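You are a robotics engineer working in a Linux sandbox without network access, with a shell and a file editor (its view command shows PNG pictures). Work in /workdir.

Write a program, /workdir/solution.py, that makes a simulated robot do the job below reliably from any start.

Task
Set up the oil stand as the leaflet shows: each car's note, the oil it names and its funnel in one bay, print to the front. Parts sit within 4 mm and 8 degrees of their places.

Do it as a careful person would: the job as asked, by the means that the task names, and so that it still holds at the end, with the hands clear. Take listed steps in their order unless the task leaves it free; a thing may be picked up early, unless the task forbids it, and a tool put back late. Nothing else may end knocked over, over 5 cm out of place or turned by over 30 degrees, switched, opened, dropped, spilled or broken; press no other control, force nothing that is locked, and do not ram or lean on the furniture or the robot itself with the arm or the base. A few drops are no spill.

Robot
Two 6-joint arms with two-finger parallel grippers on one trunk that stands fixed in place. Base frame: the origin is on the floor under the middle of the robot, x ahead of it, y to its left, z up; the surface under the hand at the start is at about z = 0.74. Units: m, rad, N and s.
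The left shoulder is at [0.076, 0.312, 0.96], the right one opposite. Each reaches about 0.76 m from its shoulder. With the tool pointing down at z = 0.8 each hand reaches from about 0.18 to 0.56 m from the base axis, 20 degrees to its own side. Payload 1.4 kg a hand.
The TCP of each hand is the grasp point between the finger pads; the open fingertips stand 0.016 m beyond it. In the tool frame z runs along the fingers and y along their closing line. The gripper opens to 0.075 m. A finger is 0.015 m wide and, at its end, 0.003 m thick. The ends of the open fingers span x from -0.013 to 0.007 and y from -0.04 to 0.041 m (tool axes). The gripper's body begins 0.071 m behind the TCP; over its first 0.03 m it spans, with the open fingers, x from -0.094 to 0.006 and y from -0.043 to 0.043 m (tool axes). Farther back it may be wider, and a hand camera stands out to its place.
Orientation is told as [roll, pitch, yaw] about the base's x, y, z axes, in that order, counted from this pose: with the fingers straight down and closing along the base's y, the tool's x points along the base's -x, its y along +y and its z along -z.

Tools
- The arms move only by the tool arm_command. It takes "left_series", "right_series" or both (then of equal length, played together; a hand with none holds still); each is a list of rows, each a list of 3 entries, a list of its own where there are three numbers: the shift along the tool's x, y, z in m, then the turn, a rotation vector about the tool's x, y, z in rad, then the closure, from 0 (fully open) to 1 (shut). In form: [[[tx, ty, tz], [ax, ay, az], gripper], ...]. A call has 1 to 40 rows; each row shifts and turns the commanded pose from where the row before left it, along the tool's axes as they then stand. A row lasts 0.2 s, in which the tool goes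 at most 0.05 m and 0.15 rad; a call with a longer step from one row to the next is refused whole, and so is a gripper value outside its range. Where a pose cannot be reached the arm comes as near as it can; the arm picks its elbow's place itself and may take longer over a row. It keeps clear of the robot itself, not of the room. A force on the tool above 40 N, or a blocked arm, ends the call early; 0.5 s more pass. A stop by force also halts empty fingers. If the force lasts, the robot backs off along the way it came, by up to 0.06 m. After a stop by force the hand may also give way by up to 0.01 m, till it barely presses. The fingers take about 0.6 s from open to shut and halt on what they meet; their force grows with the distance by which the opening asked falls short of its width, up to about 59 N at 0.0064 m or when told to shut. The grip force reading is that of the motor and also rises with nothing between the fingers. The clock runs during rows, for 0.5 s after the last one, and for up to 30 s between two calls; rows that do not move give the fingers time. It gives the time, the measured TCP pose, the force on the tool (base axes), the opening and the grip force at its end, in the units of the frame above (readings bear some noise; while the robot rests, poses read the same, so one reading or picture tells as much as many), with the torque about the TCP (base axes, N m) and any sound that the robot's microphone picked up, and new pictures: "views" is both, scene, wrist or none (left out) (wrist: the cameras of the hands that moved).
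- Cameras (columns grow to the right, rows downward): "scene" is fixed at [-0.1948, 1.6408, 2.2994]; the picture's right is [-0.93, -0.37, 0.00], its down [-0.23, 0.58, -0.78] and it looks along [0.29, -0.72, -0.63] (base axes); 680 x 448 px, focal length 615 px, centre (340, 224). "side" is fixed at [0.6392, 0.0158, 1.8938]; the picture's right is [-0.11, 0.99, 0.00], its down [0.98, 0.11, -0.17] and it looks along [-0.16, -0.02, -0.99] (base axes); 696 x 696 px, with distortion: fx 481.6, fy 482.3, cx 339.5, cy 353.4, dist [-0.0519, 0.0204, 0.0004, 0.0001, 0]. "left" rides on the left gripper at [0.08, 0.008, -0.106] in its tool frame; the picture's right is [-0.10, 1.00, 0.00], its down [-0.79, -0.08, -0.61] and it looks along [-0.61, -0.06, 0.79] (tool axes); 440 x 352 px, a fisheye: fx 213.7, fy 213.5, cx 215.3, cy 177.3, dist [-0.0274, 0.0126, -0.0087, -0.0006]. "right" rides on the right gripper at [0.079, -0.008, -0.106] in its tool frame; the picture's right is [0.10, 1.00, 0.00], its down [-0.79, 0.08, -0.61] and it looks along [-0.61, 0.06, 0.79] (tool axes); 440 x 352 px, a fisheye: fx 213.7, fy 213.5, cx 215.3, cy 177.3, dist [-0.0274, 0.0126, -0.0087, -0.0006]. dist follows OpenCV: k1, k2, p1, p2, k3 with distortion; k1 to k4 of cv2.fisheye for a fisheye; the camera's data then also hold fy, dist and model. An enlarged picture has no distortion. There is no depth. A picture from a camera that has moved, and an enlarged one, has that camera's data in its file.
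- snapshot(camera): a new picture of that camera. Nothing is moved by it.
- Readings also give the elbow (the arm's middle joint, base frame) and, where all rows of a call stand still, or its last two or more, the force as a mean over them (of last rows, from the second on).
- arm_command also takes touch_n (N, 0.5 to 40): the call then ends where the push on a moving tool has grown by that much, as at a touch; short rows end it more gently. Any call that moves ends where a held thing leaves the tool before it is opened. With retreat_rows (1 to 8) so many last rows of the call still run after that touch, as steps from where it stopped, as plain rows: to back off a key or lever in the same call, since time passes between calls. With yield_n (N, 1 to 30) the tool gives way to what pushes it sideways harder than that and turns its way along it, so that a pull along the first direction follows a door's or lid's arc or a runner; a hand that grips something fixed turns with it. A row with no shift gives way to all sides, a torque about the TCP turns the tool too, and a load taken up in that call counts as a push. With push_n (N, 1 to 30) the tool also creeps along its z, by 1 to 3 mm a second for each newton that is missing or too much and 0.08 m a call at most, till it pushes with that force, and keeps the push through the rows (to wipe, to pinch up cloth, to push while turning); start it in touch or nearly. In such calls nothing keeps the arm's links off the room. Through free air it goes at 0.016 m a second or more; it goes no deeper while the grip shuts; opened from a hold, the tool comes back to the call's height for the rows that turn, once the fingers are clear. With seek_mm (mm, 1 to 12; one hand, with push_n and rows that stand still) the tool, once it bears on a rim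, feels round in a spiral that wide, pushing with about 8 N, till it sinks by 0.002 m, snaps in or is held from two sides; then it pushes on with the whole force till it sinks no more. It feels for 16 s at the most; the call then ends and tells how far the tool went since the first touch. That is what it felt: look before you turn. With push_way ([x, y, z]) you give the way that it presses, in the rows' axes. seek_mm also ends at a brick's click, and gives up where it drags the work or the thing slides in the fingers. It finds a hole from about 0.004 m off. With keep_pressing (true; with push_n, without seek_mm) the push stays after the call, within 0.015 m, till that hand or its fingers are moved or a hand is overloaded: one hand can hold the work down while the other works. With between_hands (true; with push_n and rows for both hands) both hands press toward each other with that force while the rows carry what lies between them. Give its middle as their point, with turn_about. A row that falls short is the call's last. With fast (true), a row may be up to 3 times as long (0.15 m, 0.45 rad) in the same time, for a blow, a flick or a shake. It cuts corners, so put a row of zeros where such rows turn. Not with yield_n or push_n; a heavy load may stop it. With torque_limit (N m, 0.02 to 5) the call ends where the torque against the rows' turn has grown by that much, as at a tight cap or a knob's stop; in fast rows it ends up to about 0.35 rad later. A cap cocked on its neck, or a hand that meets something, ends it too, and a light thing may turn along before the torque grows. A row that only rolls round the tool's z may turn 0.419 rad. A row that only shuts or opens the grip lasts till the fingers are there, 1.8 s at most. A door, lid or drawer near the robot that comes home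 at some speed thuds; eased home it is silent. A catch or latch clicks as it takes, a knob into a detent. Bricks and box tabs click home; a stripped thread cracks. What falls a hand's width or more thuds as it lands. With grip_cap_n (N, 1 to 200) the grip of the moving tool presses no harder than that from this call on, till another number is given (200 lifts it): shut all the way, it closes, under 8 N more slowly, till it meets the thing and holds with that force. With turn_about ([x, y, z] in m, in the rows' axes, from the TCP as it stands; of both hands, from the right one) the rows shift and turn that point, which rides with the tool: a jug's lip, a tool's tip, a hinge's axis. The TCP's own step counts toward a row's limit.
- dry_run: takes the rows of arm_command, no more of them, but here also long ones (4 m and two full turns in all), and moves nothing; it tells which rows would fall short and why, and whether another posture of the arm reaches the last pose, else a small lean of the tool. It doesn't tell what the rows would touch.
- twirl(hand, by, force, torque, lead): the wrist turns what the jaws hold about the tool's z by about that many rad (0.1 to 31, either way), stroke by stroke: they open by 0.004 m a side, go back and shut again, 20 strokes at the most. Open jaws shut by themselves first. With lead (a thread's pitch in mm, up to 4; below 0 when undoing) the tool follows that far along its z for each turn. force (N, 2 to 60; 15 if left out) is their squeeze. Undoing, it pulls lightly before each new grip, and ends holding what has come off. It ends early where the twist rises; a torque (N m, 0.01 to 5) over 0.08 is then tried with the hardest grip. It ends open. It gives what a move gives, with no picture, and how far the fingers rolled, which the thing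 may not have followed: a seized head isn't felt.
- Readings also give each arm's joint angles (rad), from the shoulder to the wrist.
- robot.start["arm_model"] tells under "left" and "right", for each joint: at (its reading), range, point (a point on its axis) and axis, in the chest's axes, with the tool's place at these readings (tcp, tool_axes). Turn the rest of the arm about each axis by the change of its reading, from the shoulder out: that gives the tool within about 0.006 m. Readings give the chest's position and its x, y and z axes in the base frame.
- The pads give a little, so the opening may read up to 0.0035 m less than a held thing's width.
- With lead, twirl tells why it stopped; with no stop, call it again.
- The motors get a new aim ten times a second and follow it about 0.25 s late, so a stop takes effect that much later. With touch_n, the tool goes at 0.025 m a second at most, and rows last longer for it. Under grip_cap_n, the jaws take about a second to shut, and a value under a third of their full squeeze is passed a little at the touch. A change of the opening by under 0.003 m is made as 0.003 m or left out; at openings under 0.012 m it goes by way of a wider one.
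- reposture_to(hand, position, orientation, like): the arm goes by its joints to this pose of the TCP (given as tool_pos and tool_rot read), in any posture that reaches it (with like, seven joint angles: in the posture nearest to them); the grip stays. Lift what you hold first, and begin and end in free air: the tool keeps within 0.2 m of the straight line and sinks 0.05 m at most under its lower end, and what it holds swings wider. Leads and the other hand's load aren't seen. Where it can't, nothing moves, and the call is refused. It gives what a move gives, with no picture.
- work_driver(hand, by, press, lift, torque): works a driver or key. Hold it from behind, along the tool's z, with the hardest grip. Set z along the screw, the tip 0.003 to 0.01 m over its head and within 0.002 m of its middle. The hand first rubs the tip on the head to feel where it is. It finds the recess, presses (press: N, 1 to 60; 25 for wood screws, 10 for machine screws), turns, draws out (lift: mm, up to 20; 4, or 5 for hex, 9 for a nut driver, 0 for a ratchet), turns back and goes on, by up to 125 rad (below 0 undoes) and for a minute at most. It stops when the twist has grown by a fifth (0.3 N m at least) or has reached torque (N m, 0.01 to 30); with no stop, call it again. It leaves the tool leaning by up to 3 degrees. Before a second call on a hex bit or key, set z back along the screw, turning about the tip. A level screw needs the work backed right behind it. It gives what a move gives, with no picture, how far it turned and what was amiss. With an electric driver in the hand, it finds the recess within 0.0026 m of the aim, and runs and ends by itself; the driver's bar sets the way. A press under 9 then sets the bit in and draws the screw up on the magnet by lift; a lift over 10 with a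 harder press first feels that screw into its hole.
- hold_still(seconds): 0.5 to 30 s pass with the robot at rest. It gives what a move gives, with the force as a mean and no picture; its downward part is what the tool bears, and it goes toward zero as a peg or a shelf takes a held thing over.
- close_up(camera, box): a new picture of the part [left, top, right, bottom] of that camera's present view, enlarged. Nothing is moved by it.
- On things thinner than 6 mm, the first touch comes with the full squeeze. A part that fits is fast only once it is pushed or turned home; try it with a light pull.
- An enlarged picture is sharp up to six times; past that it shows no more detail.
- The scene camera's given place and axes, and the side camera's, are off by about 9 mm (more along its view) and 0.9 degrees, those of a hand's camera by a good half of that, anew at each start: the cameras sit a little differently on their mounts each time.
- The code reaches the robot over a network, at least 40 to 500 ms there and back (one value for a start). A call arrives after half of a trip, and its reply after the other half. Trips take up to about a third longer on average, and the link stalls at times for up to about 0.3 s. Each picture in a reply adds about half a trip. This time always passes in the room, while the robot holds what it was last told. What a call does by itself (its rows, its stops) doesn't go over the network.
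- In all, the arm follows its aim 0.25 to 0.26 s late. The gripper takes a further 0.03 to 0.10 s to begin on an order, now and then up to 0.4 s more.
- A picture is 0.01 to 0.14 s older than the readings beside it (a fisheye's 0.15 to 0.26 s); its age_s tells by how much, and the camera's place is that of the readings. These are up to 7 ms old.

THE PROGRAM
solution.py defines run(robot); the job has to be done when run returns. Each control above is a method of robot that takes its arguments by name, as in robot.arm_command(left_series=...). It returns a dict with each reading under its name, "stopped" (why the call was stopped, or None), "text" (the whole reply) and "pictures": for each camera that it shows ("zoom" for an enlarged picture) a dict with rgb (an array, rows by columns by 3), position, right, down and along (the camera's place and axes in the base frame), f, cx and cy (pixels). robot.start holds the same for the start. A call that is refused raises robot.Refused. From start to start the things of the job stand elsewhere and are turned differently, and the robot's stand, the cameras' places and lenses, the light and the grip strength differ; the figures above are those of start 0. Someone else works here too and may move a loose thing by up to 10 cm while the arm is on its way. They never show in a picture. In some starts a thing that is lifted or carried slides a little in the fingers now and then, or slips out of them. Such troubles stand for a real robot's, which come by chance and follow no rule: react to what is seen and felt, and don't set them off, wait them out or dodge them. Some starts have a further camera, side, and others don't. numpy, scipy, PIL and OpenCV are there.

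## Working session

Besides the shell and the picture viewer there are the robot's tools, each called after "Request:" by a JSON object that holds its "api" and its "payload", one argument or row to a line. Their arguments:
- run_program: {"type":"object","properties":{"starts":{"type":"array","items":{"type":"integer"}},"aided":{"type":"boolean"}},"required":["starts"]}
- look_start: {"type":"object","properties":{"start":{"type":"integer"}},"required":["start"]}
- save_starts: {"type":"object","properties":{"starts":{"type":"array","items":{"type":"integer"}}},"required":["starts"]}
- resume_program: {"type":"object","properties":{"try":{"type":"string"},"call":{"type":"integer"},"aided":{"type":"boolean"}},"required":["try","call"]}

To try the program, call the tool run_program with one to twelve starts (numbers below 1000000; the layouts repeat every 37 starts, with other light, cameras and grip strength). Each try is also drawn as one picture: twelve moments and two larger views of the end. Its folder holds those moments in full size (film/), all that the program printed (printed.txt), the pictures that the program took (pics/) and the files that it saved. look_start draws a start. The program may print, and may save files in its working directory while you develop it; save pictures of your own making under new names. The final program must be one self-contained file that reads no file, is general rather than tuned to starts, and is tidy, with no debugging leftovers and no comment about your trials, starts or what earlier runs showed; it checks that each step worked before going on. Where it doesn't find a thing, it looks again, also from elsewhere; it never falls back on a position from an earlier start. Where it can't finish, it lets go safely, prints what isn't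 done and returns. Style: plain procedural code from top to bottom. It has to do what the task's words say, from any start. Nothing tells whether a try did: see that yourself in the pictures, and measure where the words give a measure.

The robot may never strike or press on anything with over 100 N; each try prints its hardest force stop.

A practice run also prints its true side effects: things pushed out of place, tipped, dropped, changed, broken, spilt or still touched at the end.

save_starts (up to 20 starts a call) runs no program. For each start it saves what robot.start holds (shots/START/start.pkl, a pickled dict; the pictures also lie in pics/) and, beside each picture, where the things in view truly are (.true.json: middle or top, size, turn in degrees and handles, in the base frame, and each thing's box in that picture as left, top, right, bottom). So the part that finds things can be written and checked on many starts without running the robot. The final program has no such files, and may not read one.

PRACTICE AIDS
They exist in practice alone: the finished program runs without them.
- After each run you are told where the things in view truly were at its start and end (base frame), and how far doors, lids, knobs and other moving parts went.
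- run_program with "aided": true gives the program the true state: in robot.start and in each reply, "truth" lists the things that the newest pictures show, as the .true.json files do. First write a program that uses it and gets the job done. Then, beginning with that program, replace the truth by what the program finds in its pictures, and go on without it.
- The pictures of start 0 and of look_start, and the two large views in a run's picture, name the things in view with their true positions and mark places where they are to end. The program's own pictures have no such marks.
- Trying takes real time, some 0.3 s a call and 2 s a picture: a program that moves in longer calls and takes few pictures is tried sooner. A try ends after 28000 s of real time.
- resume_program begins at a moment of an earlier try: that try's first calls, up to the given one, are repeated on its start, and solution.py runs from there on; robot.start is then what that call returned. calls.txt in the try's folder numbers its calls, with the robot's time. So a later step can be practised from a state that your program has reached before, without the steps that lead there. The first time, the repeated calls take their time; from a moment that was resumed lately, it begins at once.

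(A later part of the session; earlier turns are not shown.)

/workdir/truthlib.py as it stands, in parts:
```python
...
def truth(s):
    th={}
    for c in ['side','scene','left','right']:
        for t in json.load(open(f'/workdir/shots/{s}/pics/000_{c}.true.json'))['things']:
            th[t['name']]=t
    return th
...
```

```bash
cd /workdir && cat p_shapes.py p_vision.py
```

```text
# ---------------------------------------------------------------- shapes
# A shape has solids (boxes with rounded upright edges: middle, half sizes, radius) and edges
# (point, tangent, way out, the two faces that meet there, the colour on the inner side).

MM = 0.001
TONES = ["light", "dark", "white", "steel", "green", "blue", "orange", "grey", "black"]


def solid(x, y, z0, z1, hx, hy, radius=0.0):
    return vec(x, y, (z0 + z1) / 2, hx, hy, (z1 - z0) / 2, radius) * MM


def ring(hx, hy, radius, nx, ny, arc):
    """Corners of a rounded rectangle, anticlockwise."""
    points = []
    for k, count in enumerate((nx, ny, nx, ny)):
        signs = vec(*((1, 1), (-1, 1), (-1, -1), (1, -1), (1, 1))[k:k + 2])
        angles = (k + np.linspace(0, 1, arc + 1)) * np.pi / 2
        first, second = signs * (hx - radius, hy - radius)
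        bend = first + radius * np.c_[np.cos(angles), np.sin(angles)]
        points += [bend[:-1], bend[-1] + np.arange(count)[:, None] / max(count, 1) * (second - first)]
    return np.vstack(points)


def loft(sections, tone, at=(0, 0), pitch=5.0, arc=6):
    """Edges of a closed body through sections (z, half x, half y, corner radius), in mm."""
    sections = vec(*sections)
    nx, ny = np.ceil(2 * (sections[:, 1:3] - sections[:, 3:]).max(0) / pitch).astype(int)
    levels = [a + (b - a) * t for a, b in zip(sections, sections[1:])
              for t in np.linspace(0, 1, int(np.ceil((b[0] - a[0]) / pitch)), endpoint=False)] + [sections[-1]]
    V = np.array([np.insert(ring(*s[1:], nx, ny, arc) + at, 2, s[0], axis=1) for s in levels]) * MM
    W = np.roll(V, -1, 1)
    N = unit(np.cross(W[1:] - V[:-1], V[1:] - W[:-1]))
    lid = np.broadcast_to(Z, N[:1].shape)
    rows = []
    for a, b, n, m in ((V[:-1], V[1:], N, np.roll(N, 1, 1)),
                       (V, W, np.concatenate([-lid, N]), np.concatenate([N, lid]))):
        for front, back in ((n, m), (m, n)):
            rows.append(np.concatenate([(a + b) / 2, unit(b - a), n + m, front, back], -1).reshape(-1, 15))
    rows = np.vstack(rows)
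    rows = rows[(rows[:, 9:12] * rows[:, 12:15]).sum(1) < 0.9999]
    return np.insert(rows, 15, TONES.index(tone), axis=1)


def outline(x, y, z, hx, hy, radius, tone, pitch=5.0):
    """Edges of a rounded rectangle drawn on a face that looks up, in mm."""
    nx, ny = np.ceil(2 * vec(hx - radius, hy - radius) / pitch).astype(int)
    V = np.insert(ring(hx, hy, radius, nx, ny, int(np.ceil(radius / 2.5))) + (x, y), 2, z, axis=1) * MM
    W = np.roll(V, -1, 0)
    D = unit(W - V)
    return np.c_[(V + W) / 2, D, np.cross(D, Z), np.tile(vec(0, 0, 1, 0, 0, 0, TONES.index(tone)), (len(V), 1))]


def moved(edges, T):
    out = edges.copy()
    out[:, :15] = (edges[:, :15].reshape(-1, 5, 3) @ T[:3, :3].T).reshape(-1, 15)
    out[:, :3] += T[:3, 3]
    return out


def shape(solids, edges=()):
    solids = np.array(solids)
    skin = [np.insert(ring(*s[3:5], s[6], *np.ceil((s[3:5] - s[6]) / 0.012).astype(int), 2 if s[6] else 0) + s[:2],
                      2, z, axis=1)
            for s in solids for z in s[2] + np.linspace(-1, 1, 2 + int(s[5] / 0.012)) * s[5]]
    return {"solids": solids, "edges": np.vstack(edges) if len(edges) else None, "skin": np.vstack(skin)}


# The stand's frame lies on the bench under the middle of its plate; x points to its back.
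BAY = {"orange": 78.0, "blue": 0.0, "green": -78.0}
PLATE, SLOT_X, POCKET_X, RAIL_X, POST_Y, POST_TOP = 10.0, -60.5, -10.5, 49.5, 123.0, 108.0


def stand_shape():
    solids = [solid(0, 0, 0, PLATE, 82.3, 132, 6), solid(SLOT_X, 0, 0, 20.5, 9, 117),
              solid(POCKET_X, 0, 0, 27.3, 28.8, 117), solid(RAIL_X, 0, 0, 15.6, 31.3, 117)]
    edges = [loft([(0, 82.3, 132, 6), (PLATE, 82.3, 132, 6)], "dark", pitch=7),
             outline(SLOT_X, 0, 20.5, 8.85, 116.7, 2, "light", 9), outline(POCKET_X, 0, 27.3, 28.8, 116.7, 2, "light", 7),
             outline(RAIL_X, 0, 15.6, 31.0, 116.7, 2, "light", 9), outline(RAIL_X, 0, 15.6, 26.15, 104.3, 0, "dark", 7)]
    for y in BAY.values():
        edges += [outline(SLOT_X, y, 20.5, 1.75, 35, 0, "dark", 7), outline(POCKET_X, y, 27.3, 22.5, 30.5, 0, "dark"),
                  outline(-76.5, y, PLATE, 5.6, 31, 0, "light", 4)]
    for y in (-POST_Y, POST_Y):
        solids += [solid(RAIL_X, y, 0, POST_TOP, 7, 7, 7), solid(RAIL_X, y, 0, 125, 4, 4, 4)]
        edges += [outline(RAIL_X, y, POST_TOP, 7, 7, 7, "white"), outline(-75.5, y * 124 / POST_Y, 11, 6, 6, 6, "light")]
    return shape(solids, edges)

# ---------------------------------------------------------------- pictures


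def to_pixels(pic, v):
    """Pixels of points given in the camera's frame."""
    r = np.maximum(np.hypot(v[..., 0], v[..., 1]), 1e-9)
    angle = np.arctan2(r, v[..., 2])
    if pic.get("model") == "fisheye":
        radius = angle * np.polyval(np.r_[pic["dist"][::-1], 1], np.minimum(angle, 1.3) ** 2)
    else:
        radius = np.tan(np.minimum(angle, 1.5))
    focal = vec(pic["f"], pic.get("fy", pic["f"]))
    return v[..., :2] * (radius / r)[..., None] * focal + (pic["cx"] - 0.5, pic["cy"] - 0.5)


def project(pic, points):
    return to_pixels(pic, (points - pic["T"][:3, 3]) @ pic["T"][:3, :3])


def sample(image, uv):
    flat = uv.reshape(-1, uv.shape[-2], 2).astype(np.float32)
    parts = [cv2.remap(image, flat[i:i + 30000], None, cv2.INTER_LINEAR) for i in range(0, len(flat), 30000)]
    return np.concatenate(parts).reshape(uv.shape[:-1] + image.shape[2:])


def blocked(points, eye, bodies, grow=0.0):
    """Which points lie, seen from the eye, behind one of the bodies (pairs of pose and solids)."""
    hidden = np.zeros(len(points), bool)
    for T, solids in bodies:
        p, e = apply(inv(T), points), apply(inv(T), eye[None])
        ray = unit(e - p) + 1e-12
        start = (p + 0.002 * ray)[:, None] - solids[:, :3]
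        half = solids[:, 3:6] + grow
        a, b = (-half - start) / ray[:, None], (half - start) / ray[:, None]
        enter, leave = np.minimum(a, b).max(-1), np.maximum(a, b).min(-1)
        hidden |= ((leave > np.maximum(enter, 0)) & (enter < np.linalg.norm(e - p, axis=1)[:, None])).any(1)
    return hidden


def seen_edges(pic, form, T, others):
    """The edges of a shape that a picture should show: points, pixels, outward normals, tones."""
    eye = pic["T"][:3, 3]
    E = form["edges"]
    view = apply(inv(T), eye[None]) - E[:, :3]
    E = E[((E[:, 9:12] * view).sum(1) > 0) & ((E[:, 12:15] * view).sum(1) <= 0)]
    E = moved(E, T)
    plane = np.cross(E[:, 3:6], unit(eye - E[:, :3]))
    uv = project(pic, E[:, :3])
    keep = (np.linalg.norm(plane, axis=1) > 0.45) & (sample(pic["free"], uv[None])[0] > 0.99)
    E, plane, uv = E[keep], plane[keep], uv[keep]
    keep = ~blocked(E[:, :3], eye, others, 0.0015)
    if form.get("hides_itself"):
        keep &= ~blocked(E[:, :3], eye, [(T, form["solids"])], -0.0005)
    E, plane, uv = E[keep], plane[keep], uv[keep]
    normal = unit(project(pic, E[:, :3] + 1e-4 * E[:, 3:6]) - uv)[:, ::-1] * (1, -1)
    outward = plane * np.sign((plane * E[:, 6:9]).sum(1))[:, None]
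    normal *= np.sign(((project(pic, E[:, :3] + 1e-4 * outward) - uv) * normal).sum(1))[:, None]
    return E[:, :3], uv, normal, E[:, 15].astype(int)


def find_edges(pic, uv, normal, tones, reach):
    """Along each normal: how far off the likeliest edge of the right colour is, and how clear it is."""
    t = np.arange(-reach - 2.0, reach + 2.1, 0.5 if reach < 6 else 1.0)
    gap = int(round(1 / (t[1] - t[0])))
    line = uv[:, None] + t[:, None] * normal[:, None]
    side = (normal[:, ::-1] * (1, -1))[:, None]
    colour = sum(sample(pic["rgb"], line + s * side) for s in (-1, 0, 1)) / 3
    tone = np.zeros(line.shape[:2], np.float32)
    for k in np.unique(tones):
        tone[tones == k] = sample(tone_map(pic, TONES[k]), line[tones == k])
    middle = slice(2 * gap, -2 * gap)
    slope = np.linalg.norm(colour[:, 3 * gap:-gap] - colour[:, gap:-3 * gap], axis=-1)
    clear = np.clip(tone[:, :-4 * gap] - tone[:, 4 * gap:], 0, 1) * np.clip((slope - 3) / 12, 0, 1)
    clear *= sample(pic["free"], line[:, middle]) > 0.99
    clear[:, 1:-1] *= (slope[:, 1:-1] >= slope[:, 2:]) & (slope[:, 1:-1] >= slope[:, :-2])
    t = t[middle]
    k = 1 + (clear * np.exp(-(t / reach) ** 2))[:, 1:-1].argmax(1)
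    rows = np.arange(len(k))
    a, b, c = slope[rows, k - 1], slope[rows, k], slope[rows, k + 1]
    return t[k] + np.clip(0.5 * (a - c) / np.minimum(a - 2 * b + c, -1e-6), -1, 1) / gap, clear[rows, k]


def fit(pics, form, T, spread, about=None, others=(), reaches=(6, 4, 3, 2, 2)):
    """Lay a shape's edges on those in the pictures. It may move by about `spread` in the frame `about`.

    Gives the pose, the share of its edges that were met, their number, and the information matrix."""
    about = T if about is None else about
    own, x = inv(about) @ T, np.zeros(6)
    for reach in reaches:
        T = about @ step(x * spread) @ own
        marks = []
        for pic in pics:
            points, uv, normal, tones = seen_edges(pic, form, T, others)
            if len(points):
                offset, clear = find_edges(pic, uv, normal, tones, reach)
                marks.append((pic, apply(inv(about @ step(x * spread)), points), uv + offset[:, None] * normal, normal, clear))
        if sum(len(m[1]) for m in marks) < 8:
            return T, 0.0, 0, np.zeros((6, 6))
        clear = np.concatenate([m[4] for m in marks])
        for width in (1.0, 0.7, 0.5):
            trials = about @ step((x + np.vstack([np.zeros(6), 1e-3 * np.eye(6)])) * spread)
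            miss = np.hstack([((project(pic, apply(trials, points)) - goal) * normal).sum(-1)
                              for pic, points, goal, normal, _ in marks])
            J = (miss[1:] - miss[0]).T * 1e3
            weight = clear / (1 + (miss[0] / (width * max(reach - 0.7, 1))) ** 2) ** 2
            weight *= min(1, 80 / max(weight.sum(), 1)) / (0.3 * reach) ** 2
            H = J.T @ (J * weight[:, None])
            x -= np.linalg.solve(H + np.eye(6), J.T @ (weight * miss[0]) + x)
    met = np.minimum(2 * clear, 1) * np.exp(-(miss[0] / 1.2) ** 2)
    return about @ step(x * spread) @ own, met.mean(), len(met), H / np.outer(spread, spread)
```

```bash
cd /workdir && cat t_dev.py t1.py ex_base.py truthlib.py piclib.py mont.py; ls runs v
```

```text
import pickle,glob,json,time
from PIL import Image
np.set_printoptions(precision=2,suppress=True,linewidth=170)
def given(p):
    U,_,V=np.linalg.svd(np.c_[p['right'],p['down'],p['along']]); return pose(U@V,p['position'])
def draw(pic,items,scale=2,others=()):
    im=cv2.resize(np.clip(pic['rgb'],0,255).astype('u1'),None,fx=scale,fy=scale,interpolation=cv2.INTER_CUBIC)
    for form,T,col in items:
        P,uv,n,t=seen_edges(pic,form,T,others)
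        for u in uv: cv2.circle(im,tuple(np.round(((u+.5)*scale-.5)*16).astype(int)),13,col,-1,cv2.LINE_AA,4)
    return im
def sheet(ims,cols=2,out='v/a.png'):
    h=max(i.shape[0] for i in ims);w=max(i.shape[1] for i in ims); cols=min(cols,len(ims))
    o=np.zeros((h*((len(ims)+cols-1)//cols),w*cols,3),'u1')
    for k,i in enumerate(ims): o[h*(k//cols):,w*(k%cols):][:i.shape[0],:i.shape[1]]=i
    Image.fromarray(o).save('/workdir/'+out)
def tone_map(pic,name):
    if name not in pic:
        l=np.log(pic['rgb'][...,1]+20)/0.35
        pic[name]={'light':l,'dark':-l,'white':np.log(pic['rgb'][...,2]+20)/0.35}[name]
    return pic[name]
def prep(p,T):
    pic=dict(p); pic['T']=T; raw=p['rgb'].astype('f4'); pic['rgb']=cv2.GaussianBlur(raw,(0,0),0.6)
    dark=cv2.GaussianBlur(raw,(0,0),1.5).max(2)<48
    dark=cv2.morphologyEx(dark.astype('u1'),cv2.MORPH_OPEN,np.ones((9,9)))
    free=1-cv2.dilate(dark,np.ones((7,7))); free[:2]=0;free[-2:]=0;free[:,:2]=0;free[:,-2:]=0
    pic['free']=free.astype('f4'); return pic
ST=stand_shape(); ST['hides_itself']=True
def register(pic,T):
    P,uv,n,t=seen_edges(pic,ST,T,[])
    l=cv2.GaussianBlur(tone_map(pic,'light'),(0,0),1.2); sg=np.where(t==1,-1,1)
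    g=np.dstack([cv2.Sobel(l,-1,1,0),cv2.Sobel(l,-1,0,1)])/8*pic['free'][...,None]
    a=np.arange(-0.14,0.141,0.008*214/pic['f']*1.2)
    W=np.stack(np.meshgrid(a,a,[-0.05,0,0.05]),-1).reshape(-1,3)
    C=pic['T']; Pc=apply(inv(C),P[::2])
    U=to_pixels(pic,Pc@Rotation.from_rotvec(W).as_matrix().transpose(0,2,1))
    sc=np.clip(-(sample(g,U)*n[::2]).sum(-1)*sg[::2],-0.1,0.2).mean(1)
    res=[]
    for k in range(4):
        i=sc.argmax(); T1=C@step(np.r_[0,0,0,W[i]])@inv(C)@T
        sc[np.linalg.norm(W[:,:2]-W[i,:2],axis=1)<0.02]=-9
        res.append(fit([pic],ST,T1,vec(.02,.02,.02,.08,.08,.08),about=C,reaches=(6,5,4,3,3,2,2)))
    return max(res,key=lambda r:r[1])
if __name__=='__main__':
  out={}
  for run in ('007_start2','007_start6','007_start27'):
    L=pickle.load(open(f'runs/{run}/log.pkl','rb')); n={t['name']:t for t in L[0][2]['truth']}['orange oil note']['centre']
    T=shift([n[0]+0.02,n[1]-0.215,0.74]); ims=[]; out[run]=[]
    for l in L:
        if not l[1] or l[1][-1] not in('cal','calzoom'): continue
        h=l[1][0]; p=list(l[2]['pictures'].values())[0]; pic=prep(p,given(p))
        if l[0]=='move': r=l[2]
        T1,met,cnt,H=register(pic,T); C=T@inv(T1)@pic['T']
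        d=unstep(inv(pic['T'])@C)
        if run=='007_start2': print(h,l[0],'%.2f'%met,cnt,d[:3]*1e3,np.degrees(d[3:]))
        out[run].append(dict(h=h,kind=l[0],q=read_joints(r,h),tool=read_pose(r,h),cam0=pic['T'],cam=C,met=met,H=H,cmd=l[1][1] if l[0]=='move' else None))
        ims.append(draw(pic,[(ST,T1,(0,255,0))],1.2))
    if run=='007_start2': sheet(ims[:12],4)
  pickle.dump(out,open('v/cal.pkl','wb'))
import pickle,time,os
np.set_printoptions(precision=4,suppress=True,linewidth=160)
LOG=[]
S={}
HANDPTS=np.array([[0,0.04,0.016],[0,-0.04,0.016],[0.1,0,-0.09],[-0.094,0.07,-0.06],[-0.094,-0.07,-0.06],[0.01,0.07,-0.06],[0.01,-0.07,-0.06]])
def tool(p,yaw=0,tilt=0,az=0):
    a=np.radians(az)
    return shift(p)@turn(vec(np.sin(a),-np.cos(a),0),np.radians(tilt))@turn(Z,np.radians(yaw))@pose(DOWN)
def setup(robot):
    S['robot']=robot; S['last']=robot.start
    for h in ('left','right'):
        S[h+'cmd']=read_pose(robot.start,h); S[h+'g']=0.
    LOG.append(('start',None,dict(robot.start)))
def rows(h,path,g):
    out=[];T=S[h+'cmd']
    for N in path:
        d=unstep(inv(T)@N); out.append([d[:3].tolist(),d[3:].tolist(),g]); T=N
    return out
def send(h,path,g=None,tag='',quiet=False,**kw):
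    if g is not None: S[h+'g']=g
    for i in range(0,len(path),40):
        part=path[i:i+40]
        r=S['robot'].arm_command(**{h+'_series':rows(h,part,S[h+'g'])},**kw)
        S[h+'cmd']=part[-1]; S['last']=r
    M=read_pose(r,h); C=S[h+'cmd']
    if not quiet or r['stopped']: print(tag,h,'t',r['clock'],'dp',((M[:3,3]-C[:3,3])*1e3).round(1),'dq',np.degrees(read_joints(r,h)-inverse(h,C)[0]).round(2),'F',r[h+'_contact_force'],'w',r[h+'_gripper_width'],r['stopped'])
    LOG.append(('move',(h,C,tag),r)); return r
def jpath(h,G):
    q0=inverse(h,S[h+'cmd'])[0]; q1,m=inverse(h,G)
    assert m>0,(q1,m)
    n=2
    while True:
        path=list(forward(h,q0+(q1-q0)*np.arange(1,n+1)[:,None]/n))
        rr=rows(h,path,0)
        if max(np.linalg.norm(x[0]) for x in rr)<0.035 and max(np.linalg.norm(x[1]) for x in rr)<0.13: return path
        n+=1
def goj(h,G,g=None,**kw):
    path=jpath(h,G)
    return send(h,path+[path[-1]]*2,g,**kw)
def gol(h,G,g=None,step=0.02,**kw):
    T=S[h+'cmd']; w=rotvec(G@inv(T)); d=G[:3,3]-T[:3,3]
    n=int(max(np.linalg.norm(d)/step,np.linalg.norm(w)/0.1))+1
    path=[pose(turn(w,(i+1)/n)[:3,:3]@T[:3,:3],T[:3,3]+d*(i+1)/n) for i in range(n)]
    return send(h,path+[path[-1]]*2,g,**kw)
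def snap(c,tag=''):
    r=S['robot'].snapshot(camera=c); LOG.append(('snap',(c,tag),r)); return r['pictures'][c]
def zoom(c,box,tag=''):
    r=S['robot'].close_up(camera=c,box=[int(b) for b in box]); LOG.append(('zoom',(c,tag),r)); return r['pictures']['zoom']
def pix(p,X):
    v=np.array([p['right'],p['down'],p['along']])@(np.array(X)-p['position'])
    if p.get('model')=='fisheye':
        r=np.hypot(*v[:2]); th=np.arctan2(r,v[2]); return np.array([p['cx'],p['cy']])+p['f']*th*v[:2]/r
    return np.array([p['cx'],p['cy']])+p['f']*v[:2]/v[2]
def zoomat(c,X,half,tag=''):
    p=S['robot'].start['pictures'][c]; u=pix(p,X); hp=half*p['f']/np.linalg.norm(np.array(X)-p['position'])
    H,W=p['rgb'].shape[:2]
    return zoom(c,[max(0,u[0]-hp),max(0,u[1]-hp),min(W,u[0]+hp),min(H,u[1]+hp)],tag)
def done(): pickle.dump(LOG,open('log.pkl','wb'))
import json,pickle,numpy as np
def truth(s):
    th={}
    for c in ['side','scene','left','right']:
        for t in json.load(open(f'/workdir/shots/{s}/pics/000_{c}.true.json'))['things']:
            th[t['name']]=t
    return th
def start(s): return pickle.load(open(f'/workdir/shots/{s}/start.pkl','rb'))
import json,numpy as np
from PIL import Image
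def load(path):
    p=json.load(open(path.replace('.png','.json')))
    for k in ('position','right','down','along','dist'):
        if k in p: p[k]=np.array(p[k])
    p['rgb']=np.array(Image.open(path).convert('RGB')); return p
def ray(p,u):
    return p['along']+p['right']*(u[0]-p['cx'])/p['f']+p['down']*(u[1]-p['cy'])/p['f']
def onz(p,u,z):
    d=ray(p,u); return p['position']+d*(z-p['position'][2])/d[2]
import sys
from PIL import Image,ImageDraw
def mont(files,out,cols=3,size=None):
    ims=[Image.open(f).convert('RGB') for f in files]
    if size: ims=[i.resize((size,int(size*i.size[1]/i.size[0])),Image.LANCZOS) for i in ims]
    w=max(i.size[0] for i in ims);h=max(i.size[1] for i in ims)
    o=Image.new('RGB',(w*min(cols,len(ims)),h*((len(ims)+cols-1)//cols)))
    for k,i in enumerate(ims):
        ImageDraw.Draw(i).text((3,3),files[k].split('/')[-1][:-4],fill=(255,0,255),font_size=14); o.paste(i,(w*(k%cols),h*(k//cols)))
    o.save(out)
if __name__=='__main__':
    mont(sys.argv[3:],'/workdir/v/m.png',int(sys.argv[1]),int(sys.argv[2]) or None)
runs:
003_start0
004_start2
005_start17
005_start22
005_start36
005_start8
007_start2
007_start27
007_start6
008_start0

v:
a.png
b.png
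cal.pkl
m.png
side0.png
side12.png
side18.png
side24.png
side30.png
side36.png
side6.png
standfit.pkl
truth.txt
```

View /workdir/start0/pics/000_side.png

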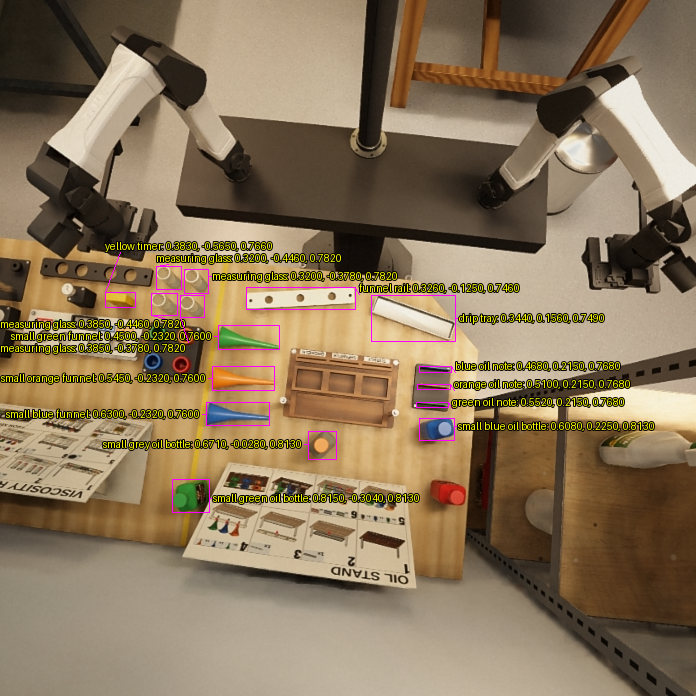

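```bash
cd /workdir && cat ex3.py ex2.py; python -c "
from truthlib import *
for s in (0,8):
  for k,t in truth(s).items(): print(s,{a:b for a,b in t.items() if a!='box'})
"; ls runs/003_start0/pics runs/005_start8/pics; cat runs/005_start8/printed.txt | tail -30
```

```text
def run(robot):
    setup(robot)
    T={t['name']:t for t in robot.start['truth']}
    n=np.array(T['orange oil note']['centre']); C=vec(n[0]+0.02,n[1]-0.215,0.75)
    rng=np.random.default_rng(1)
    park={h:tool([0.2,0.42*SIDE[h],1.02]) for h in SIDE}
    for h in SIDE: goj(h,park[h],quiet=True)
    for h in ('right','left'):
        k=0
        while k<26:
            q=np.c_[-SIDE[h]*rng.uniform(0,1.3,3000),rng.uniform(-0.6,1.3,3000),rng.uniform(0.4,2.4,3000),rng.uniform(-0.3,1.5,3000),rng.uniform(-1,1,3000),rng.uniform(-1.9,1.9,3000)]
            F=forward(h,q); cam=apply(F,vec([0.08,0,-0.106]))[:,0]; d=F[:,:3,:3]@unit(vec(-0.25,0,1))
            t=(0.75-cam[:,2])/d[:,2]; hit=cam+d*t[:,None]
            P=apply(F,HANDPTS)
            ok=(t>0.15)&(t<0.42)&(np.linalg.norm(hit-C,axis=1)<0.06)&(P[...,2].min(1)>0.91)&(P[...,0].max(1)<C[0]+0.15)&(np.abs(P[...,1]).max(1)<0.3)&(P[...,0].min(1)>0.18)
            for G in F[ok][:1]:
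                if inverse(h,G)[1]<0.05: continue
                P=apply(np.array(jpath(h,G)),HANDPTS)
                if P[...,2].min()<0.905 or P[...,0].max()>C[0]+0.16: continue
                goj(h,G,views='wrist',quiet=True,tag='cal'); k+=1
                if k%5==0: zoom(h,[120,30,320,190],'calzoom')
                if k==3:
                    for g in (0.5,1.0,0.0):
                        send(h,[G]*6,g,views='wrist',quiet=True,tag='fing'); zoom(h,[120,130,320,290],'fingzoom')
        goj(h,tool([0.3,0.2*SIDE[h],1.03]),quiet=True)
        goj(h,park[h],quiet=True)
    done()
def run(robot):
    setup(robot)
    T={t['name']:t for t in robot.start['truth']} if isinstance(robot.start['truth'],list) else None
    if T is None: print(robot.start['truth']); return
    n=np.array(T['orange oil note']['centre'])
    for h,y in (('left',0.42),('right',-0.42)):
        if abs(S[h+'cmd'][1,3])<0.3: goj(h,tool([0.22,y,1.02]))
    for c in ('side','scene'):
        zoomat(c,[n[0]+0.02,n[1]-0.215,0.78],0.16,'stand')
        zoomat(c,[n[0],n[1],0.77],0.07,'notes')
        zoomat(c,[n[0]+0.035,n[1]-0.447,0.76],0.13,'funnels')
        for k in ('drip tray','funnel rail','small grey oil bottle'):
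            zoomat(c,T[k]['centre'],0.13 if 'oil' not in k else 0.08,k)
    done()
0 {'name': 'drip tray', 'centre': [0.344, 0.156, 0.749], 'size': [0.205, 0.049, 0.018], 'yaw': -104.0, 'tilt': 0, 'foot_top_z': [0.74, 0.758]}
0 {'name': 'funnel rail', 'centre': [0.326, -0.125, 0.746], 'size': [0.266, 0.04, 0.012], 'yaw': -81.0, 'tilt': 0, 'foot_top_z': [0.74, 0.752]}
0 {'name': 'orange oil note', 'centre': [0.51, 0.215, 0.768], 'size': [0.068, 0.002, 0.048], 'yaw': -90.0, 'tilt': 0, 'foot_top_z': [0.744, 0.792]}
0 {'name': 'small grey oil bottle', 'centre': [0.671, -0.028, 0.813], 'size': [0.058, 0.042, 0.146], 'yaw': 142.0, 'tilt': 0, 'foot_top_z': [0.74, 0.886]}
0 {'name': 'small orange funnel', 'centre': [0.545, -0.232, 0.76], 'size': [0.066, 0.056, 0.142], 'yaw': 33.0, 'tilt': 81, 'foot_top_z': [0.71, 0.81]}
0 {'name': 'blue oil note', 'centre': [0.468, 0.215, 0.768], 'size': [0.068, 0.002, 0.048], 'yaw': -90.0, 'tilt': 0, 'foot_top_z': [0.744, 0.792]}
0 {'name': 'small blue oil bottle', 'centre': [0.608, 0.225, 0.813], 'size': [0.058, 0.042, 0.146], 'yaw': 108.0, 'tilt': 0, 'foot_top_z': [0.74, 0.886]}
0 {'name': 'small blue funnel', 'centre': [0.63, -0.232, 0.76], 'size': [0.066, 0.056, 0.142], 'yaw': 33.0, 'tilt': 81, 'foot_top_z': [0.71, 0.81]}
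0 {'name': 'green oil note', 'centre': [0.552, 0.215, 0.768], 'size': [0.068, 0.002, 0.048], 'yaw': -90.0, 'tilt': 0, 'foot_top_z': [0.744, 0.792]}
0 {'name': 'small green oil bottle', 'centre': [0.815, -0.304, 0.813], 'size': [0.058, 0.042, 0.146], 'yaw': -165.0, 'tilt': 0, 'foot_top_z': [0.74, 0.886]}
0 {'name': 'small green funnel', 'centre': [0.45, -0.232, 0.76], 'size': [0.066, 0.056, 0.142], 'yaw': 147.0, 'tilt': 81, 'foot_top_z': [0.71, 0.81]}
0 {'name': 'measuring glass', 'centre': [0.385, -0.378, 0.782], 'size': [0.032, 0.032, 0.084], 'yaw': -90.0, 'tilt': 0, 'foot_top_z': [0.74, 0.824]}
0 {'name': 'yellow timer', 'centre': [0.383, -0.565, 0.766], 'size': [0.052, 0.02, 0.052], 'yaw': -90.0, 'tilt': 0, 'foot_top_z': [0.74, 0.792]}
8 {'name': 'drip tray', 'centre': [0.3, 0.06, 0.749], 'size': [0.205, 0.049, 0.018], 'yaw': 94.0, 'tilt': 0, 'foot_top_z': [0.74, 0.758]}
8 {'name': 'funnel rail', 'centre': [0.214, -0.061, 0.746], 'size': [0.266, 0.04, 0.012], 'yaw': 98.0, 'tilt': 0, 'foot_top_z': [0.74, 0.752]}
8 {'name': 'orange oil note', 'centre': [0.41, 0.215, 0.768], 'size': [0.068, 0.002, 0.048], 'yaw': -90.0, 'tilt': 0, 'foot_top_z': [0.744, 0.792]}
8 {'name': 'small grey oil bottle', 'centre': [0.544, 0.217, 0.813], 'size': [0.058, 0.042, 0.146], 'yaw': 172.0, 'tilt': 0, 'foot_top_z': [0.74, 0.886]}
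8 {'name': 'small orange funnel', 'centre': [0.445, -0.232, 0.76], 'size': [0.066, 0.056, 0.142], 'yaw': 33.0, 'tilt': 81, 'foot_top_z': [0.71, 0.81]}
8 {'name': 'blue oil note', 'centre': [0.368, 0.215, 0.768], 'size': [0.068, 0.002, 0.048], 'yaw': -90.0, 'tilt': 0, 'foot_top_z': [0.744, 0.792]}
8 {'name': 'small blue oil bottle', 'centre': [0.548, -0.052, 0.813], 'size': [0.058, 0.042, 0.146], 'yaw': -75.0, 'tilt': 0, 'foot_top_z': [0.74, 0.886]}
8 {'name': 'small blue funnel', 'centre': [0.53, -0.232, 0.76], 'size': [0.066, 0.056, 0.142], 'yaw': 33.0, 'tilt': 81, 'foot_top_z': [0.71, 0.81]}
8 {'name': 'green oil note', 'centre': [0.452, 0.215, 0.768], 'size': [0.068, 0.002, 0.048], 'yaw': -90.0, 'tilt': 0, 'foot_top_z': [0.744, 0.792]}
8 {'name': 'small green oil bottle', 'centre': [0.578, -0.364, 0.813], 'size': [0.058, 0.042, 0.146], 'yaw': 59.0, 'tilt': 0, 'foot_top_z': [0.74, 0.886]}
8 {'name': 'small green funnel', 'centre': [0.35, -0.232, 0.76], 'size': [0.066, 0.056, 0.142], 'yaw': 147.0, 'tilt': 81, 'foot_top_z': [0.71, 0.81]}
8 {'name': 'measuring glass', 'centre': [0.22, -0.378, 0.782], 'size': [0.032, 0.032, 0.084], 'yaw': -90.0, 'tilt': 0, 'foot_top_z': [0.74, 0.824]}
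8 {'name': 'green flow cup', 'centre': [0.359, -0.446, 0.771], 'size': [0.038, 0.038, 0.049], 'yaw': -90.0, 'tilt': 0, 'foot_top_z': [0.747, 0.796]}
runs/003_start0/pics:
000_left.json
000_left.png
000_right.json
000_right.png
000_scene.json
000_scene.png
000_side.json
000_side.png
001_zoom.json
001_zoom.png
002_zoom.json
002_zoom.png
003_zoom.json
003_zoom.png
004_zoom.json
004_zoom.png
005_zoom.json
005_zoom.png
006_zoom.json
006_zoom.png
007_zoom.json
007_zoom.png
008_zoom.json
008_zoom.png
009_zoom.json
009_zoom.png
010_zoom.json
010_zoom.png
011_zoom.json
011_zoom.png

runs/005_start8/pics:
000_left.json
000_left.png
000_right.json
000_right.png
000_scene.json
000_scene.png
000_side.json
000_side.png
001_zoom.json
001_zoom.png
002_zoom.json
002_zoom.png
003_zoom.json
003_zoom.png
004_zoom.json
004_zoom.png
005_zoom.json
005_zoom.png
006_zoom.json
006_zoom.png
007_zoom.json
007_zoom.png
008_zoom.json
008_zoom.png
009_zoom.json
009_zoom.png
010_zoom.json
010_zoom.png
011_zoom.json
011_zoom.png
012_zoom.json
012_zoom.png
```

```bash
cd /workdir && python mont.py 3 0 runs/005_start8/pics/00[1-6]_zoom.png && cp v/m.png v/m1.png && python mont.py 3 0 runs/005_start8/pics/00[7-9]_zoom.png runs/005_start8/pics/01[0-2]_zoom.png && cp v/m.png v/m2.png; python -c "
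from PIL import Image
for f in ('m1','m2'): print(Image.open('/workdir/v/%s.png'%f).size)"
```

```text
(2088, 1392)
(2040, 896)
```

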